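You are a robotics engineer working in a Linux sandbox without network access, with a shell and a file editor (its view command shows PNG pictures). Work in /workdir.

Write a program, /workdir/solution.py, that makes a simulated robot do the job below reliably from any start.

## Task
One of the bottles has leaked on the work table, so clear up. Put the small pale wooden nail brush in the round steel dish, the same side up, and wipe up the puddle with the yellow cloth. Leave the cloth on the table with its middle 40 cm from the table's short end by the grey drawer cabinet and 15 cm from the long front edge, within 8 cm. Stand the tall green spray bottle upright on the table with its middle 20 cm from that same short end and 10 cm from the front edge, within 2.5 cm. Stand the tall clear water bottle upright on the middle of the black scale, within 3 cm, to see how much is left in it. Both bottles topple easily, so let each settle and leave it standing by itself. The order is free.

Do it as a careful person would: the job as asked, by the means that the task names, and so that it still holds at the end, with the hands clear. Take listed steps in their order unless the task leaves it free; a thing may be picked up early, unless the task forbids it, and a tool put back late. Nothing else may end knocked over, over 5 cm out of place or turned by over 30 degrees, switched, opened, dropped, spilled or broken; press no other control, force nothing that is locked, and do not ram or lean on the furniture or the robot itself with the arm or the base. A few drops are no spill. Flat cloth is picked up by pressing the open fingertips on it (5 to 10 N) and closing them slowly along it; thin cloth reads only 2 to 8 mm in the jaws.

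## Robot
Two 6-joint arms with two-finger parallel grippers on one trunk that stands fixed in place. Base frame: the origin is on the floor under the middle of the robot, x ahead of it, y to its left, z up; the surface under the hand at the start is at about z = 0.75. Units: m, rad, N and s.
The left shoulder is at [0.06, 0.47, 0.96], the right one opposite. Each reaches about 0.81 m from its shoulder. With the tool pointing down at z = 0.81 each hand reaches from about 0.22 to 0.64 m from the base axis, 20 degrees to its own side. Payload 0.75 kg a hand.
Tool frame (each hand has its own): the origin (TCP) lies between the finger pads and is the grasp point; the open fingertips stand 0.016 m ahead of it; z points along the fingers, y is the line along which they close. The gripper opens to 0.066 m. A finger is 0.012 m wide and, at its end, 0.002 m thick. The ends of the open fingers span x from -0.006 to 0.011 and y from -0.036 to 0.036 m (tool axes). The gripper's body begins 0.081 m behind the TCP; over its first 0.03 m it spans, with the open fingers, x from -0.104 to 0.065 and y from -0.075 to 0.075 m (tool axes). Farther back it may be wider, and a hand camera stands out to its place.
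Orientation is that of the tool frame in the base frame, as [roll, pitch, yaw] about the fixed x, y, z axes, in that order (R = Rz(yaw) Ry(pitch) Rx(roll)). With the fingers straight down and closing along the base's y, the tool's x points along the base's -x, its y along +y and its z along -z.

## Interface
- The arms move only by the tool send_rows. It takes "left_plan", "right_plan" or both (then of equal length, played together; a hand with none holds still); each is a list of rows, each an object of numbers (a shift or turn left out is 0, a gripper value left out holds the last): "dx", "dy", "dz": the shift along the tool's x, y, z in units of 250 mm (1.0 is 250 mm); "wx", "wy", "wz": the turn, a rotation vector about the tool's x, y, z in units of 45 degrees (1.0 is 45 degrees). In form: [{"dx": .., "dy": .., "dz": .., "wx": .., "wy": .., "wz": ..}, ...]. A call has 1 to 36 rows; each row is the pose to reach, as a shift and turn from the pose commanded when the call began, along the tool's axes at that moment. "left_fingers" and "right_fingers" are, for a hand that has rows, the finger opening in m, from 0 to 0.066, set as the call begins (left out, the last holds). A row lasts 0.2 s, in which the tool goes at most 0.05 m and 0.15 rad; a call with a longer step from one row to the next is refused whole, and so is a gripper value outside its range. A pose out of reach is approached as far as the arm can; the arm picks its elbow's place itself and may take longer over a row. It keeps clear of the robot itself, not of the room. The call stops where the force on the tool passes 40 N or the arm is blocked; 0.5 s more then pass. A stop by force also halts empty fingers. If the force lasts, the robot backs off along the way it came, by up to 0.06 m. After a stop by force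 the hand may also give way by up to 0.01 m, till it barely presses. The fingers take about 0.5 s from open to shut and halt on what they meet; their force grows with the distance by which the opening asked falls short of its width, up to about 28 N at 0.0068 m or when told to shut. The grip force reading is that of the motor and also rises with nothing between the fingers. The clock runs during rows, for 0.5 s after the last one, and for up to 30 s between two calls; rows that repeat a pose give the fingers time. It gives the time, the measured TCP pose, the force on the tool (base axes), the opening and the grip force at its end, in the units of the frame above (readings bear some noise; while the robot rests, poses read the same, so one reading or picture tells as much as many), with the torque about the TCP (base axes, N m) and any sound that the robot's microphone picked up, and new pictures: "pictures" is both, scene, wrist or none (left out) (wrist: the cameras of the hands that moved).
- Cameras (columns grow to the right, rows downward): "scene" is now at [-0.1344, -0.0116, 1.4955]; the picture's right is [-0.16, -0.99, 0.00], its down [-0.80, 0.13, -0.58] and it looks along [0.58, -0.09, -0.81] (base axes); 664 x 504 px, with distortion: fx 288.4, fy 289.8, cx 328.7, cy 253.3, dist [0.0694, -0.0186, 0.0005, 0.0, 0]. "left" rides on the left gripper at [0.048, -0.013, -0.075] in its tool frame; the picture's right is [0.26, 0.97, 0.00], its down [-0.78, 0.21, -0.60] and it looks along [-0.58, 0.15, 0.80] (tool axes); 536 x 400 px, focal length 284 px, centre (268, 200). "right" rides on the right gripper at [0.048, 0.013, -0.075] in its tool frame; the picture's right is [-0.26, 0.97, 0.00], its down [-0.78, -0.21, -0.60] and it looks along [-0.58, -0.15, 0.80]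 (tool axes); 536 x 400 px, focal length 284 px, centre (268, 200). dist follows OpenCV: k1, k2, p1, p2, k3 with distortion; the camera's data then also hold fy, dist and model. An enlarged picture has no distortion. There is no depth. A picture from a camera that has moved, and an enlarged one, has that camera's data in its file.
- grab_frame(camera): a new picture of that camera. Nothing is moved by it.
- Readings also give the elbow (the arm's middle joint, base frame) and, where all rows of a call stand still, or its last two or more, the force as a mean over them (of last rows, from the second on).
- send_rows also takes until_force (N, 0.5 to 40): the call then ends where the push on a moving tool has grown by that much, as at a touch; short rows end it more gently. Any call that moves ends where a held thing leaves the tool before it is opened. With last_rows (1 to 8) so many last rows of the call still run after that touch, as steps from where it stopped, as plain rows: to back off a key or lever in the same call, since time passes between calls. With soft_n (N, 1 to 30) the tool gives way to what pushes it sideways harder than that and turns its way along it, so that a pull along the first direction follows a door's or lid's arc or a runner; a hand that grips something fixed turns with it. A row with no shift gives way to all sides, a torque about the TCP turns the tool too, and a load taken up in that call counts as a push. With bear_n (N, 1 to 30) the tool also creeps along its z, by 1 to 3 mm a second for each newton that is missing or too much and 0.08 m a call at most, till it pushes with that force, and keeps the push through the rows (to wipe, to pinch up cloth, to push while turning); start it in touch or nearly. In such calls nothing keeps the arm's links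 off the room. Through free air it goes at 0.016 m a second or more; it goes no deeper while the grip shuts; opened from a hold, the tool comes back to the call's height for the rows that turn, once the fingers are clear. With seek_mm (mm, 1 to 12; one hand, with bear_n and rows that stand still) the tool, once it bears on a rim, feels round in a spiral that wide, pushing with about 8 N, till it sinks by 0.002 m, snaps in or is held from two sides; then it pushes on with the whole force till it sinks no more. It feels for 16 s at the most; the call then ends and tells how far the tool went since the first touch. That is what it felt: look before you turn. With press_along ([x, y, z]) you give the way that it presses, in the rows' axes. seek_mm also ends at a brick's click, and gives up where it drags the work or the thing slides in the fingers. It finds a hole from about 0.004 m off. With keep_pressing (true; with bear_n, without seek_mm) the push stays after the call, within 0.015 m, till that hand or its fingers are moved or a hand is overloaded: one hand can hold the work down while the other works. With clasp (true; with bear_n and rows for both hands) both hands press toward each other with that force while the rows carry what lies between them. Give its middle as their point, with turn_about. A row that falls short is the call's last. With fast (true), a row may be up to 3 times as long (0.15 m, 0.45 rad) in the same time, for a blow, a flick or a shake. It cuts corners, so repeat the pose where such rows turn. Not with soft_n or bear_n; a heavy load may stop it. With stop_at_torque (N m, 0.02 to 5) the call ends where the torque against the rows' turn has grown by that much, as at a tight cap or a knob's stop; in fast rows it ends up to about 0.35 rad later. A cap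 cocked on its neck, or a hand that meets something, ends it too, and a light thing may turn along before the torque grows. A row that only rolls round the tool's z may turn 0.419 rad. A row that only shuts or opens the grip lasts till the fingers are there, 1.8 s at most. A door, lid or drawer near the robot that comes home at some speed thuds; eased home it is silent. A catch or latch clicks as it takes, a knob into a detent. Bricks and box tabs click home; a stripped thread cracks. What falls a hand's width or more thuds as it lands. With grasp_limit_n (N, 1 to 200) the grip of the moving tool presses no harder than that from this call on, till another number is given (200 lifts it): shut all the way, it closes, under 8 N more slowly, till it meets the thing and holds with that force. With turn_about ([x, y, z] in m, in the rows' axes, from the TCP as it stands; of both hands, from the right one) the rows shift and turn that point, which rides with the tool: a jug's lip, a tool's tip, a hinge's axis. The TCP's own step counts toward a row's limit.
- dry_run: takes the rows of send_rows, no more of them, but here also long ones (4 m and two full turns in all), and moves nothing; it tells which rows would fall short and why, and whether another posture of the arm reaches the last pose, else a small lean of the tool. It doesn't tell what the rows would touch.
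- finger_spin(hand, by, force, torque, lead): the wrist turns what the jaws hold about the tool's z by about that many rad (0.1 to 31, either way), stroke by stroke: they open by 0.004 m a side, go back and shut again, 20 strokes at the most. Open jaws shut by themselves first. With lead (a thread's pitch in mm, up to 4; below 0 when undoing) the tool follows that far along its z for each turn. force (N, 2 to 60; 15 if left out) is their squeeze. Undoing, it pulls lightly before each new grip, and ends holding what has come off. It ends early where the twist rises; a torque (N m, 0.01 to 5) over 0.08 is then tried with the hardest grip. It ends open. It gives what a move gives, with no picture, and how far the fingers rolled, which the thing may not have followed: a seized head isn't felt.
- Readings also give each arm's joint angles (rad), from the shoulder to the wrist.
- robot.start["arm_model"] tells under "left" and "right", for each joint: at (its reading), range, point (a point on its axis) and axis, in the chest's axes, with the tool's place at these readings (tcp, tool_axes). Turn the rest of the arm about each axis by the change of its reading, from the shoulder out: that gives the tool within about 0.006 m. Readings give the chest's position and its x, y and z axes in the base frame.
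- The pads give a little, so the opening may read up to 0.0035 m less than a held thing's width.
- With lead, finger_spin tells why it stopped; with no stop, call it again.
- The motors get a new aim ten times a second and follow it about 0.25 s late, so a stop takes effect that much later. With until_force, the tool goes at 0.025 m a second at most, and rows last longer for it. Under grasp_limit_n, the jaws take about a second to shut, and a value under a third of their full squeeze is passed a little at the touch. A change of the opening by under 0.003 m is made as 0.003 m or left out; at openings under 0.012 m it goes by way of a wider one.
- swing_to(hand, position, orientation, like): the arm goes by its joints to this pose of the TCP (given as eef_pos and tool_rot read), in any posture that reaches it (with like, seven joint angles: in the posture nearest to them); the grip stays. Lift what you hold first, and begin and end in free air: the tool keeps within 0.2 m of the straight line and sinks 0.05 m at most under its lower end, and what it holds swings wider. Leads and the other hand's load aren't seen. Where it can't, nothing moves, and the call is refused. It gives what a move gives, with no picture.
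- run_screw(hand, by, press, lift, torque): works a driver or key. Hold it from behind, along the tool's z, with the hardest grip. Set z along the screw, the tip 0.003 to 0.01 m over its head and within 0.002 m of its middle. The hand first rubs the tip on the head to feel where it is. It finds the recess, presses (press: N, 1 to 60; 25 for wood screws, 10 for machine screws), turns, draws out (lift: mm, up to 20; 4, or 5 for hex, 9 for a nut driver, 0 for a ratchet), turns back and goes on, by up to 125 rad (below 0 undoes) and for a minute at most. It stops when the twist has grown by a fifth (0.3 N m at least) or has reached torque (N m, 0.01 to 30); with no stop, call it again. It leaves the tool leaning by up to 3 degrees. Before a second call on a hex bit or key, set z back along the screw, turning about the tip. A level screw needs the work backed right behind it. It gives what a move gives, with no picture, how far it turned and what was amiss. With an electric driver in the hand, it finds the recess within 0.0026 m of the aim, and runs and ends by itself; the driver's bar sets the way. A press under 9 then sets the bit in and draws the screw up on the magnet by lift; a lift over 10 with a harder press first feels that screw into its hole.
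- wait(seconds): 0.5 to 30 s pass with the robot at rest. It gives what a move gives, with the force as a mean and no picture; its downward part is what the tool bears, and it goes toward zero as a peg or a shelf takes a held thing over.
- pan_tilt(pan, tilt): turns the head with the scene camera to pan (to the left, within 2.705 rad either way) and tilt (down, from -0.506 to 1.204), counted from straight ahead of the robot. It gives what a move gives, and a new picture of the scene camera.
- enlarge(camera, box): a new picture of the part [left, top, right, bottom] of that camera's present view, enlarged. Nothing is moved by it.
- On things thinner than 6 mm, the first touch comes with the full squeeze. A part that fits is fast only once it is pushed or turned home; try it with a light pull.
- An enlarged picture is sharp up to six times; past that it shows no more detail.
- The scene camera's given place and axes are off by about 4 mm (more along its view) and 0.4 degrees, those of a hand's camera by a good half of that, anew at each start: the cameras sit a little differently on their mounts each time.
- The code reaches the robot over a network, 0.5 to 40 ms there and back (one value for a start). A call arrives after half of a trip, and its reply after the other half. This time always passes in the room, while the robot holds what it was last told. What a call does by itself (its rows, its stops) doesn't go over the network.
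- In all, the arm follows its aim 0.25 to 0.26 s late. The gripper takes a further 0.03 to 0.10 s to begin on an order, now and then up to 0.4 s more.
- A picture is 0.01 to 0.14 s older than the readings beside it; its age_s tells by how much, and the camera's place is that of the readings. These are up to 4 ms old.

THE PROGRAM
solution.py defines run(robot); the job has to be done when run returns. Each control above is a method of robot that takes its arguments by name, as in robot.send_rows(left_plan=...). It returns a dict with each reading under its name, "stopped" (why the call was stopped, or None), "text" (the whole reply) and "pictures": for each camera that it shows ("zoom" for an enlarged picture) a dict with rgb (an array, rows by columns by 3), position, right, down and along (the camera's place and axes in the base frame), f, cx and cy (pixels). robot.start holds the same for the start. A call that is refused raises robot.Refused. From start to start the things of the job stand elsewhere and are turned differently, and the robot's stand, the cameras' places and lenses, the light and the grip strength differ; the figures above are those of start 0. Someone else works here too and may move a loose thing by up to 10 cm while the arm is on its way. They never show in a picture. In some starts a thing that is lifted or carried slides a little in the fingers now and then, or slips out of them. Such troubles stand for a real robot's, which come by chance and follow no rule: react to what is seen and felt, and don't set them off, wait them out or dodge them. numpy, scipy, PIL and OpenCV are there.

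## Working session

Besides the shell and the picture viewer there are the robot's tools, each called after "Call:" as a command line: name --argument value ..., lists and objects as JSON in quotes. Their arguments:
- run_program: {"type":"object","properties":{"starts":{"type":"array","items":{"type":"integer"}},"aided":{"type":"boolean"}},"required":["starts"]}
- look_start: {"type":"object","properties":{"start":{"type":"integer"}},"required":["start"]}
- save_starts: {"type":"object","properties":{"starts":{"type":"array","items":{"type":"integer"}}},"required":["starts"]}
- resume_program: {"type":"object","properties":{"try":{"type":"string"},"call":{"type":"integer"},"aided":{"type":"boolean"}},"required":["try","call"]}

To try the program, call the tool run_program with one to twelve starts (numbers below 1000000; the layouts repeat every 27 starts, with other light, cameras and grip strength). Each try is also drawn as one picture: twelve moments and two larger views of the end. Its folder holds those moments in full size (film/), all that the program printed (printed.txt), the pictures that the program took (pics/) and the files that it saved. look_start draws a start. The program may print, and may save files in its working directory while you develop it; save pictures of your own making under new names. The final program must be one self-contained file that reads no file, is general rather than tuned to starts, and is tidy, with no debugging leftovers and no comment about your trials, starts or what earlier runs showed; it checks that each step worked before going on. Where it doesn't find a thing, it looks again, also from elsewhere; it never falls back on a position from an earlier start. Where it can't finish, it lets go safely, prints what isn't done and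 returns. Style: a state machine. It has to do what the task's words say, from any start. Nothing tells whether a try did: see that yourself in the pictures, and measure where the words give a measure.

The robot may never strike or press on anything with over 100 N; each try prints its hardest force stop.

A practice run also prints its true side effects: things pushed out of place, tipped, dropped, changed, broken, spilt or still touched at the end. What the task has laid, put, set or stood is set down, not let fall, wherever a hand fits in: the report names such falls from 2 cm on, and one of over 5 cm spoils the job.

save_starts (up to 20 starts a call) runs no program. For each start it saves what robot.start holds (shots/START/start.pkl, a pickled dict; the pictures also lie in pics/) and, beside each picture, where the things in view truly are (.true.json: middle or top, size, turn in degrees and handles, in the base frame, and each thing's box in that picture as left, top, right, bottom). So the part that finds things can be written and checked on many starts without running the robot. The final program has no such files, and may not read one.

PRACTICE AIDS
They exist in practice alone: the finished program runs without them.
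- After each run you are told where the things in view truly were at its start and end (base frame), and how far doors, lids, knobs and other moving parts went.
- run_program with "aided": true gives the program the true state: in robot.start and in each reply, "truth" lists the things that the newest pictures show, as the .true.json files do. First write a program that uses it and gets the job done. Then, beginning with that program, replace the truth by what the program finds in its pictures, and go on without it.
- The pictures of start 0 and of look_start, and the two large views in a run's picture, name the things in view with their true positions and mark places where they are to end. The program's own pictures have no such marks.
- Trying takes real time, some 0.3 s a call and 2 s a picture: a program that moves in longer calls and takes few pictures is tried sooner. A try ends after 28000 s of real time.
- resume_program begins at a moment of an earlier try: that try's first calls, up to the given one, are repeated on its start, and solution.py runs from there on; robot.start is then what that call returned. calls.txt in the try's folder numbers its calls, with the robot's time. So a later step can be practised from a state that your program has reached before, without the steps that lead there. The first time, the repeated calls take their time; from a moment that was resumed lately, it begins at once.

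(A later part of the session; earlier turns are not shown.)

```bash
cd /workdir && md5sum solution.py exp/final_a.py && cat tools/ends.py && python tools/ends.py 027
```

```text
246a8baf80e22104f8f2340e0655219c  solution.py
246a8baf80e22104f8f2340e0655219c  exp/final_a.py
# before / cloth held aside / end views of the puddle's place, from the pictures a try took
import sys,os,json,glob; sys.path.insert(0,'/workdir/tools')
from lib import *
P=program()
def view(fn):
    d=json.load(open(fn[:-4]+'.json')); d=d.get('camera',d) if isinstance(d.get('camera'),dict) else d
    return P.View.of(dict(rgb=cv2.imread(fn)[...,::-1].copy(),position=d['position'],right=d['right'],down=d['down'],along=d['along'],f=d['f'],cx=d['cx'],cy=d['cy']))
ims=[]
for run in sorted(r for r in os.listdir('/workdir/runs') if r[:3] in sys.argv[1:] or r in sys.argv[1:]):
    z=sorted(glob.glob(f'/workdir/runs/{run}/pics/*_zoom.png'),key=lambda f:int(os.path.basename(f).split('_')[0]))
    H=[P.View.joined([view(f) for f in z[i:i+3]]) for i in (0,len(z)-6,len(z)-3)]
    B=P.Balance(); B.learn(view(sorted(glob.glob(f'/workdir/runs/{run}/pics/*_scene.png'))[1])); H=[B.applied(h) for h in H]
    s=P.find_liquid(H[0]); c=s[0].mean(axis=0) if s else np.array([0.29,0.05,0.75])
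    g=c+np.stack(np.meshgrid(np.linspace(.1,-.1,170),np.linspace(.1,-.1,170),[0],indexing='ij'),-1)[:,:,0]
    e=H[2]; x0,y0=e.project(c+[0.42,0.47,0.]).astype(int); x1,y1=e.project(c+[-0.06,-0.44,0.]).astype(int); x0=max(e.project(c+[0.05,0.5,0.]).astype(int)[0],0)
    end=cv2.resize(e.rgb[max(y0-25,0):y1,x0:x1,::-1],(430,170),interpolation=cv2.INTER_AREA)
    im=np.hstack([h.sample(h.rgb,g)[...,::-1] for h in H[:2]]+[end]).copy(); cv2.putText(im,run[9:],(3,16),0,0.6,(255,255,0),2)
    ims.append(cv2.copyMakeBorder(im,2,2,4,4,cv2.BORDER_CONSTANT,value=(255,255,255)))
cv2.imwrite('/workdir/v/a.png',mont(ims,2,1.0))
```

View /workdir/v/a.png

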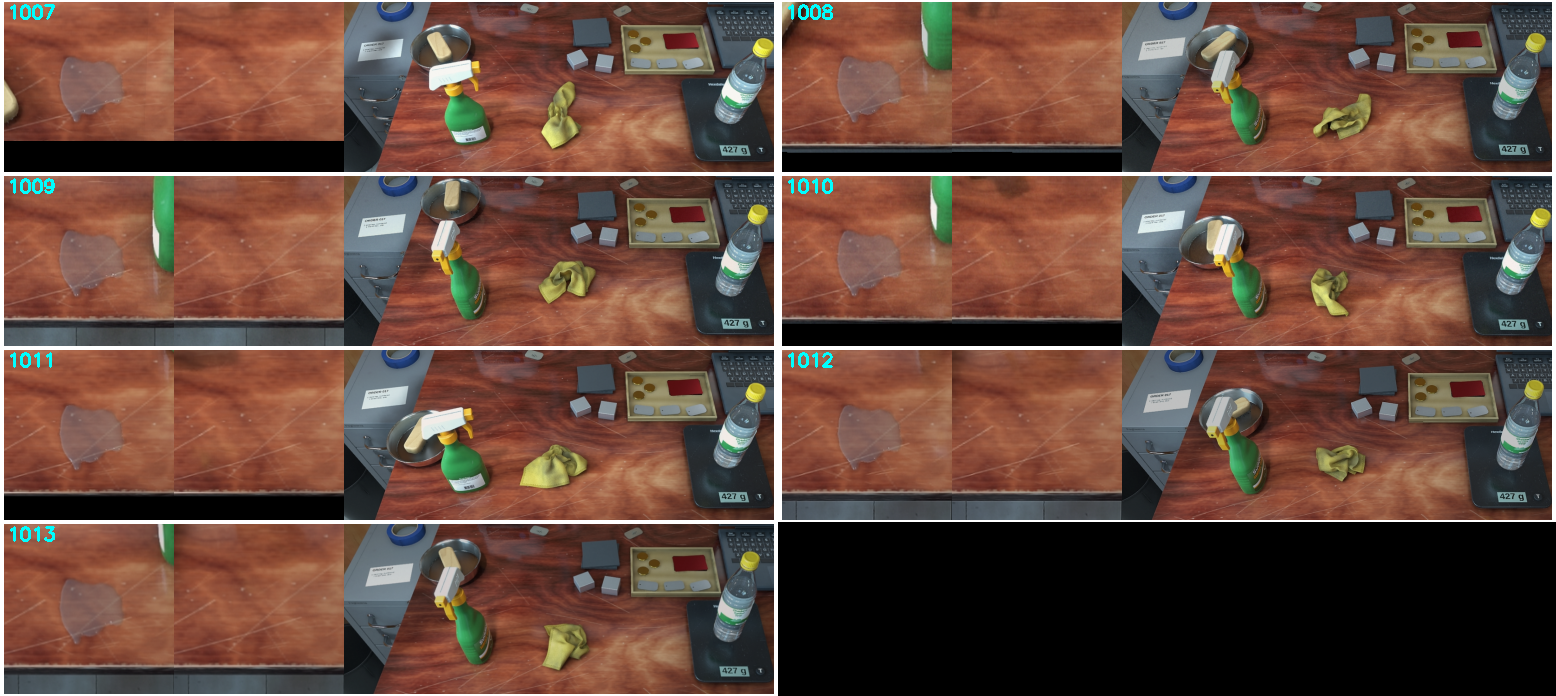

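Call:
run_program --starts '[1014,1015,1016,1017,1018,1019,1020]'

```text
start 1014: the program ran to its end; ended at 327 s after 346 calls; force stops 0; side effects: none; picture: runs/028_start1014/film.png
truly, at the start (base frame, m): soot brush middle [0.414, 0.188, 0.767], turned 39.0 degrees; dish top [0.625, 0.382, 0.764], turned -121.0 degrees; yellow wiping cloth middle [0.648, 0.178, 0.751], its own corners [[0.559, 0.271, 0.751], [0.554, 0.094, 0.752], [0.731, 0.087, 0.751], [0.737, 0.264, 0.751]], 100% lying open; work table front strip top [0.4, -0.09, 0.75], turned -90.0 degrees; surface cleaner middle [0.435, -0.046, 0.862], turned 0.0 degrees; water bottle middle [0.44, -0.13, 0.856], turned -90.0 degrees; kitchen scale pan top [0.428, -0.29, 0.768], turned -90.0 degrees; surface cleaner trigger middle [0.405, -0.046, 0.93], turned to -0.0 degrees (shut 0.0, open 20.0); lid middle [0.44, -0.13, 0.96], turned -90.0 degrees; kitchen scale middle [0.41, -0.29, 0.759], turned -90.0 degrees; kitchen scale tare button middle [0.324, -0.345, 0.769], slid to -0.0 (shut 0.0, open 0.002); aluminium block middle [0.584, 0.043, 0.76], turned -63.0 degrees; steel parts dish middle [0.625, 0.382, 0.771], turned -121.0 degrees; aluminium block middle [0.572, -0.025, 0.76], turned -101.0 degrees; steel tag middle [0.577, -0.117, 0.755], turned -99.0 degrees
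truly, at the end (base frame, m): soot brush middle [0.618, 0.391, 0.781], turned 38.0 degrees; dish top [0.625, 0.382, 0.764], turned -121.0 degrees; yellow wiping cloth middle [0.418, 0.062, 0.759], its own corners [[0.357, 0.122, 0.751], [0.391, 0.09, 0.751], [0.383, 0.028, 0.756], [0.47, 0.071, 0.751]], 35% lying open; work table front strip top [0.4, -0.09, 0.75], turned -90.0 degrees; surface cleaner middle [0.376, 0.273, 0.862], turned 106.0 degrees; water bottle middle [0.427, -0.289, 0.874], turned -108.0 degrees; kitchen scale pan top [0.428, -0.29, 0.768], turned -90.0 degrees; lid middle [0.427, -0.289, 0.978], turned -108.0 degrees; surface cleaner trigger middle [0.385, 0.243, 0.93], turned to -0.0 degrees (shut 0.0, open 20.0); tray side clamp middle [0.44, -0.685, 0.976], slid to 0.0 (shut 0.0, open 0.064); kitchen scale tare button middle [0.324, -0.345, 0.769], slid to -0.0 (shut 0.0, open 0.002); kitchen scale middle [0.41, -0.29, 0.759], turned -90.0 degrees
truly, parts that move: surface cleaner trigger turns from 0 (shut) to 20 (open) degrees: -0 at the start, -0 to -0 on the way, -0 at the end; kitchen scale tare button slides from 0 (shut) to 2 (open) mm: -0 at the start, -0 to -0 on the way, -0 at the end; tray side clamp slides from 0 (shut) to 64 (open) mm: 0 at the start, 0 to 0 on the way, 0 at the end; bath start button slides from 0 (shut) to 2 (open) mm: -0 at the start, -0 to -0 on the way, -0 at the end; bath lid turns from 0 (shut) to 100 (open) degrees: -0 at the start, -0 to -0 on the way, -0 at the end
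The job is done.

start 1015: the program ran to its end; ended at 345 s after 332 calls; force stops 0; side effects: none; picture: runs/028_start1015/film.png
truly, at the start (base frame, m): soot brush middle [0.445, 0.137, 0.767], turned 104.0 degrees; dish top [0.48, 0.31, 0.764], turned -100.0 degrees; yellow wiping cloth middle [0.598, 0.128, 0.751], its own corners [[0.509, 0.221, 0.751], [0.504, 0.044, 0.752], [0.681, 0.037, 0.751], [0.687, 0.214, 0.751]], 100% lying open; surface cleaner middle [0.285, -0.139, 0.862], turned 0.0 degrees; water bottle middle [0.39, -0.18, 0.856], turned -90.0 degrees; kitchen scale pan top [0.378, -0.34, 0.768], turned -90.0 degrees; lid middle [0.39, -0.18, 0.96], turned -90.0 degrees; surface cleaner trigger middle [0.255, -0.139, 0.93], turned to -0.0 degrees (shut 0.0, open 20.0); steel parts dish middle [0.48, 0.31, 0.771], turned -100.0 degrees; kitchen scale middle [0.36, -0.34, 0.759], turned -90.0 degrees; steel tag middle [0.527, -0.167, 0.755], turned -99.0 degrees; aluminium block middle [0.522, -0.075, 0.76], turned -101.0 degrees; aluminium block middle [0.534, -0.007, 0.76], turned -63.0 degrees; kitchen scale tare button middle [0.274, -0.395, 0.769], slid to -0.0 (shut 0.0, open 0.002); steel tag middle [0.527, -0.299, 0.755], turned -73.0 degrees; brass disc middle [0.577, -0.157, 0.755], turned -90.0 degrees
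truly, at the end (base frame, m): soot brush middle [0.476, 0.315, 0.781], turned 121.0 degrees; dish top [0.48, 0.31, 0.764], turned -100.0 degrees; yellow wiping cloth middle [0.361, 0.024, 0.761], its own corners [[0.352, 0.091, 0.751], [0.303, 0.012, 0.751], [0.402, -0.035, 0.751], [0.371, 0.06, 0.754]], 28% lying open; work table front strip top [0.35, -0.14, 0.75], turned -90.0 degrees; surface cleaner middle [0.326, 0.22, 0.862], turned 100.0 degrees; water bottle middle [0.381, -0.336, 0.874], turned -91.0 degrees; kitchen scale pan top [0.378, -0.34, 0.768], turned -90.0 degrees; lid middle [0.381, -0.336, 0.978], turned -91.0 degrees; surface cleaner trigger middle [0.332, 0.19, 0.93], turned to -0.0 degrees (shut 0.0, open 20.0); tray side clamp middle [0.39, -0.735, 0.976], slid to 0.0 (shut 0.0, open 0.064); kitchen scale tare button middle [0.274, -0.395, 0.769], slid to -0.0 (shut 0.0, open 0.002); kitchen scale middle [0.36, -0.34, 0.759], turned -90.0 degrees; steel parts dish middle [0.48, 0.31, 0.771], turned -100.0 degrees; steel tag middle [0.527, -0.299, 0.755], turned -73.0 degrees
truly, parts that move: surface cleaner trigger turns from 0 (shut) to 20 (open) degrees: -0 at the start, -0 to -0 on the way, -0 at the end; kitchen scale tare button slides from 0 (shut) to 2 (open) mm: -0 at the start, -0 to -0 on the way, -0 at the end; tray side clamp slides from 0 (shut) to 64 (open) mm: 0 at the start, 0 to 0 on the way, 0 at the end; bath start button slides from 0 (shut) to 2 (open) mm: -0 at the start, -0 to -0 on the way, -0 at the end; bath lid turns from 0 (shut) to 100 (open) degrees: -0 at the start, -0 to -0 on the way, -0 at the end
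The job is done.

start 1016: the simulator could not run this start; take another

start 1017: the program ran to its end; ended at 323 s after 312 calls; force stops 0; side effects: none; picture: runs/028_start1017/film.png
truly, at the start (base frame, m): soot brush middle [0.396, 0.21, 0.767], turned -160.0 degrees; dish top [0.5, 0.388, 0.764], turned -46.0 degrees; yellow wiping cloth middle [0.598, 0.178, 0.751], its own corners [[0.509, 0.271, 0.751], [0.504, 0.094, 0.752], [0.681, 0.087, 0.751], [0.687, 0.264, 0.751]], 100% lying open; work table front strip top [0.35, -0.09, 0.75], turned -90.0 degrees; surface cleaner middle [0.406, 0.113, 0.862], turned 0.0 degrees; water bottle middle [0.39, -0.13, 0.856], turned -90.0 degrees; kitchen scale pan top [0.378, -0.29, 0.768], turned -90.0 degrees; lid middle [0.39, -0.13, 0.96], turned -90.0 degrees; surface cleaner trigger middle [0.375, 0.113, 0.93], turned to -0.0 degrees (shut 0.0, open 20.0); steel parts dish middle [0.5, 0.388, 0.771], turned -46.0 degrees; aluminium block middle [0.522, -0.025, 0.76], turned -101.0 degrees; steel tag middle [0.527, -0.117, 0.755], turned -99.0 degrees; kitchen scale middle [0.36, -0.29, 0.759], turned -90.0 degrees; steel tag middle [0.527, -0.183, 0.755], turned -84.0 degrees; aluminium block middle [0.534, 0.043, 0.76], turned -63.0 degrees; brass disc middle [0.577, -0.107, 0.755], turned -90.0 degrees
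truly, at the end (base frame, m): soot brush middle [0.498, 0.389, 0.781], turned -160.0 degrees; dish top [0.5, 0.388, 0.764], turned -46.0 degrees; yellow wiping cloth middle [0.358, 0.071, 0.758], its own corners [[0.301, 0.112, 0.753], [0.336, 0.032, 0.751], [0.431, 0.016, 0.751], [0.369, 0.122, 0.751]], 46% lying open; work table front strip top [0.35, -0.09, 0.75], turned -90.0 degrees; surface cleaner middle [0.325, 0.267, 0.862], turned -15.0 degrees; water bottle middle [0.376, -0.293, 0.874], turned -91.0 degrees; kitchen scale pan top [0.378, -0.29, 0.768], turned -90.0 degrees; lid middle [0.376, -0.293, 0.978], turned -91.0 degrees; surface cleaner trigger middle [0.295, 0.275, 0.93], turned to -0.0 degrees (shut 0.0, open 20.0); tray side clamp middle [0.39, -0.685, 0.976], slid to 0.0 (shut 0.0, open 0.064); kitchen scale tare button middle [0.274, -0.345, 0.769], slid to -0.0 (shut 0.0, open 0.002); steel parts dish middle [0.5, 0.388, 0.771], turned -46.0 degrees; kitchen scale middle [0.36, -0.29, 0.759], turned -90.0 degrees
truly, parts that move: surface cleaner trigger turns from 0 (shut) to 20 (open) degrees: -0 at the start, -0 to -0 on the way, -0 at the end; kitchen scale tare button slides from 0 (shut) to 2 (open) mm: -0 at the start, -0 to -0 on the way, -0 at the end; tray side clamp slides from 0 (shut) to 64 (open) mm: 0 at the start, 0 to 0 on the way, 0 at the end; bath start button slides from 0 (shut) to 2 (open) mm: -0 at the start, -0 to -0 on the way, -0 at the end; bath lid turns from 0 (shut) to 100 (open) degrees: -0 at the start, -0 to -0 on the way, -0 at the end
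The job is done.

start 1018: the program ran to its end; ended at 281 s after 291 calls; force stops 0; side effects: none; picture: runs/028_start1018/film.png
truly, at the start (base frame, m): soot brush middle [0.29, 0.292, 0.767], turned -74.0 degrees; dish top [0.444, 0.451, 0.764], turned 163.0 degrees; yellow wiping cloth middle [0.548, 0.228, 0.751], its own corners [[0.459, 0.321, 0.751], [0.454, 0.144, 0.752], [0.631, 0.137, 0.751], [0.637, 0.314, 0.751]], 100% lying open; work table front strip top [0.3, -0.04, 0.75], turned -90.0 degrees; surface cleaner middle [0.321, 0.012, 0.862], turned 0.0 degrees; water bottle middle [0.34, -0.08, 0.856], turned -90.0 degrees; kitchen scale pan top [0.328, -0.24, 0.768], turned -90.0 degrees; surface cleaner trigger middle [0.291, 0.012, 0.93], turned to -0.0 degrees (shut 0.0, open 20.0); lid middle [0.34, -0.08, 0.96], turned -90.0 degrees; aluminium block middle [0.472, 0.025, 0.76], turned -101.0 degrees; steel tag middle [0.477, -0.067, 0.755], turned -99.0 degrees; aluminium block middle [0.484, 0.093, 0.76], turned -63.0 degrees; steel parts dish middle [0.444, 0.451, 0.771], turned 163.0 degrees; steel tag middle [0.477, -0.133, 0.755], turned -84.0 degrees; kitchen scale middle [0.31, -0.24, 0.759], turned -90.0 degrees; brass disc middle [0.527, -0.057, 0.755], turned -90.0 degrees
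truly, at the end (base frame, m): soot brush middle [0.447, 0.445, 0.781], turned -38.0 degrees; dish top [0.444, 0.451, 0.764], turned 163.0 degrees; yellow wiping cloth middle [0.309, 0.129, 0.76], its own corners [[0.309, 0.102, 0.751], [0.275, 0.134, 0.751], [0.368, 0.113, 0.752], [0.292, 0.176, 0.751]], 31% lying open; work table front strip top [0.3, -0.04, 0.75], turned -90.0 degrees; surface cleaner middle [0.275, 0.322, 0.862], turned 0.0 degrees; water bottle middle [0.326, -0.244, 0.874], turned -90.0 degrees; surface cleaner trigger middle [0.244, 0.323, 0.93], turned to -0.0 degrees (shut 0.0, open 20.0); lid middle [0.326, -0.244, 0.978], turned -90.0 degrees; tray side clamp middle [0.341, -0.635, 0.976], slid to 0.0 (shut 0.0, open 0.064); steel parts dish middle [0.444, 0.451, 0.771], turned 163.0 degrees; kitchen scale tare button middle [0.224, -0.295, 0.769], slid to -0.0 (shut 0.0, open 0.002); kitchen scale middle [0.31, -0.24, 0.759], turned -90.0 degrees; laptop tray middle [0.382, -0.838, 0.985], turned to -0.0 degrees (shut 0.0, open 40.0); laptop middle [0.57, -0.425, 0.759], turned -90.0 degrees
truly, parts that move: surface cleaner trigger turns from 0 (shut) to 20 (open) degrees: -0 at the start, -0 to -0 on the way, -0 at the end; kitchen scale tare button slides from 0 (shut) to 2 (open) mm: -0 at the start, -0 to -0 on the way, -0 at the end; tray side clamp slides from 0 (shut) to 64 (open) mm: 0 at the start, 0 to 0 on the way, 0 at the end; laptop tray turns from 0 (shut) to 40 (open) degrees: -0 at the start, -0 to -0 on the way, -0 at the end; bath start button slides from 0 (shut) to 2 (open) mm: -0 at the start, -0 to -0 on the way, -0 at the end; bath lid turns from 0 (shut) to 100 (open) degrees: -0 at the start, -0 to -0 on the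 way, -0 at the end
The job is done.

start 1019: the program ran to its end; ended at 272 s after 296 calls; force stops 0; side effects: none; picture: runs/028_start1019/film.png
truly, at the start (base frame, m): soot brush middle [0.292, 0.228, 0.767], turned 172.0 degrees; dish top [0.59, 0.443, 0.764], turned -44.0 degrees; yellow wiping cloth middle [0.598, 0.228, 0.751], its own corners [[0.509, 0.321, 0.751], [0.504, 0.144, 0.752], [0.681, 0.137, 0.751], [0.687, 0.314, 0.751]], 100% lying open; work table front strip top [0.35, -0.04, 0.75], turned -90.0 degrees; surface cleaner middle [0.414, 0.057, 0.862], turned 0.0 degrees; water bottle middle [0.39, -0.08, 0.856], turned -90.0 degrees; kitchen scale pan top [0.378, -0.24, 0.768], turned -90.0 degrees; lid middle [0.39, -0.08, 0.96], turned -90.0 degrees; surface cleaner trigger middle [0.383, 0.057, 0.93], turned to -0.0 degrees (shut 0.0, open 20.0); steel tag middle [0.527, -0.067, 0.755], turned -99.0 degrees; aluminium block middle [0.522, 0.025, 0.76], turned -101.0 degrees; kitchen scale middle [0.36, -0.24, 0.759], turned -90.0 degrees; steel tag middle [0.527, -0.133, 0.755], turned -84.0 degrees; brass disc middle [0.577, -0.057, 0.755], turned -90.0 degrees; aluminium block middle [0.534, 0.093, 0.76], turned -63.0 degrees; steel tag middle [0.527, -0.199, 0.755], turned -73.0 degrees
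truly, at the end (base frame, m): soot brush middle [0.594, 0.444, 0.781], turned 172.0 degrees; dish top [0.59, 0.443, 0.764], turned -44.0 degrees; yellow wiping cloth middle [0.367, 0.134, 0.761], its own corners [[0.324, 0.125, 0.76], [0.329, 0.121, 0.752], [0.416, 0.075, 0.751], [0.377, 0.204, 0.751]], 38% lying open; work table front strip top [0.35, -0.04, 0.75], turned -90.0 degrees; surface cleaner middle [0.33, 0.318, 0.862], turned 0.0 degrees; water bottle middle [0.371, -0.244, 0.874], turned -89.0 degrees; surface cleaner trigger middle [0.299, 0.318, 0.93], turned to -0.0 degrees (shut 0.0, open 20.0); lid middle [0.371, -0.244, 0.978], turned -89.0 degrees; tray side clamp middle [0.391, -0.635, 0.976], slid to 0.0 (shut 0.0, open 0.064); kitchen scale tare button middle [0.274, -0.295, 0.769], slid to -0.0 (shut 0.0, open 0.002); kitchen scale middle [0.36, -0.24, 0.759], turned -90.0 degrees; laptop tray middle [0.432, -0.838, 0.985], turned to -0.0 degrees (shut 0.0, open 40.0)
truly, parts that move: surface cleaner trigger turns from 0 (shut) to 20 (open) degrees: -0 at the start, -0 to -0 on the way, -0 at the end; kitchen scale tare button slides from 0 (shut) to 2 (open) mm: -0 at the start, -0 to -0 on the way, -0 at the end; tray side clamp slides from 0 (shut) to 64 (open) mm: 0 at the start, 0 to 0 on the way, 0 at the end; laptop tray turns from 0 (shut) to 40 (open) degrees: -0 at the start, -0 to -0 on the way, -0 at the end; bath start button slides from 0 (shut) to 2 (open) mm: -0 at the start, -0 to -0 on the way, -0 at the end; bath lid turns from 0 (shut) to 100 (open) degrees: -0 at the start, -0 to -0 on the way, -0 at the end; top drawer slides from 0 (shut) to 315 (open) mm: 0 at the start, 0 to 0 on the way, 0 at the end
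The job is done.

start 1020: the program ran to its end; ended at 327 s after 357 calls; force stops 0; side effects: none; picture: runs/028_start1020/film.png
truly, at the start (base frame, m): soot brush middle [0.385, 0.022, 0.767], turned -87.0 degrees; dish top [0.56, 0.33, 0.764], turned -6.0 degrees; yellow wiping cloth middle [0.598, 0.128, 0.751], its own corners [[0.509, 0.221, 0.751], [0.504, 0.044, 0.752], [0.681, 0.037, 0.751], [0.687, 0.214, 0.751]], 100% lying open; work table front strip top [0.35, -0.14, 0.75], turned -90.0 degrees; surface cleaner middle [0.428, -0.101, 0.862], turned 0.0 degrees; water bottle middle [0.39, -0.18, 0.856], turned -90.0 degrees; kitchen scale pan top [0.378, -0.34, 0.768], turned -90.0 degrees; lid middle [0.39, -0.18, 0.96], turned -90.0 degrees; surface cleaner trigger middle [0.398, -0.101, 0.93], turned to -0.0 degrees (shut 0.0, open 20.0); aluminium block middle [0.522, -0.075, 0.76], turned -101.0 degrees; kitchen scale middle [0.36, -0.34, 0.759], turned -90.0 degrees; steel tag middle [0.527, -0.167, 0.755], turned -99.0 degrees; aluminium block middle [0.534, -0.007, 0.76], turned -63.0 degrees; kitchen scale tare button middle [0.274, -0.395, 0.769], slid to -0.0 (shut 0.0, open 0.002); steel tag middle [0.527, -0.233, 0.755], turned -84.0 degrees
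truly, at the end (base frame, m): soot brush middle [0.557, 0.34, 0.781], turned -50.0 degrees; dish top [0.56, 0.33, 0.764], turned -6.0 degrees; yellow wiping cloth middle [0.356, 0.012, 0.76], its own corners [[0.302, 0.075, 0.751], [0.315, 0.002, 0.752], [0.367, -0.043, 0.754], [0.368, 0.063, 0.751]], 46% lying open; work table front strip top [0.35, -0.14, 0.75], turned -90.0 degrees; surface cleaner middle [0.323, 0.22, 0.862], turned 103.0 degrees; water bottle middle [0.378, -0.345, 0.874], turned -91.0 degrees; kitchen scale pan top [0.378, -0.34, 0.768], turned -90.0 degrees; lid middle [0.378, -0.345, 0.978], turned -91.0 degrees; surface cleaner trigger middle [0.33, 0.19, 0.93], turned to -0.0 degrees (shut 0.0, open 20.0); tray side clamp middle [0.39, -0.735, 0.976], slid to 0.0 (shut 0.0, open 0.064); kitchen scale tare button middle [0.274, -0.395, 0.769], slid to -0.0 (shut 0.0, open 0.002); kitchen scale middle [0.36, -0.34, 0.759], turned -90.0 degrees; steel parts dish middle [0.56, 0.33, 0.771], turned -6.0 degrees
truly, parts that move: surface cleaner trigger turns from 0 (shut) to 20 (open) degrees: -0 at the start, -0 to -0 on the way, -0 at the end; kitchen scale tare button slides from 0 (shut) to 2 (open) mm: -0 at the start, -0 to -0 on the way, -0 at the end; tray side clamp slides from 0 (shut) to 64 (open) mm: 0 at the start, 0 to 0 on the way, 0 at the end; bath start button slides from 0 (shut) to 2 (open) mm: -0 at the start, -0 to -0 on the way, -0 at the end; bath lid turns from 0 (shut) to 100 (open) degrees: -0 at the start, -0 to -0 on the way, -0 at the end
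The job is done.
```

```bash
cd /workdir && ls runs | grep 028 && python tools/ends.py 028; for d in runs/028_*; do echo == $d; cat $d/printed.txt 2>/dev/null; done
```

```text
028_start1014
028_start1015
028_start1017
028_start1018
028_start1019
028_start1020
== runs/028_start1014
The job is done.
== runs/028_start1015
The job is done.
== runs/028_start1017
The job is done.
== runs/028_start1018
The job is done.
== runs/028_start1019
The job is done.
== runs/028_start1020
The job is done.
```

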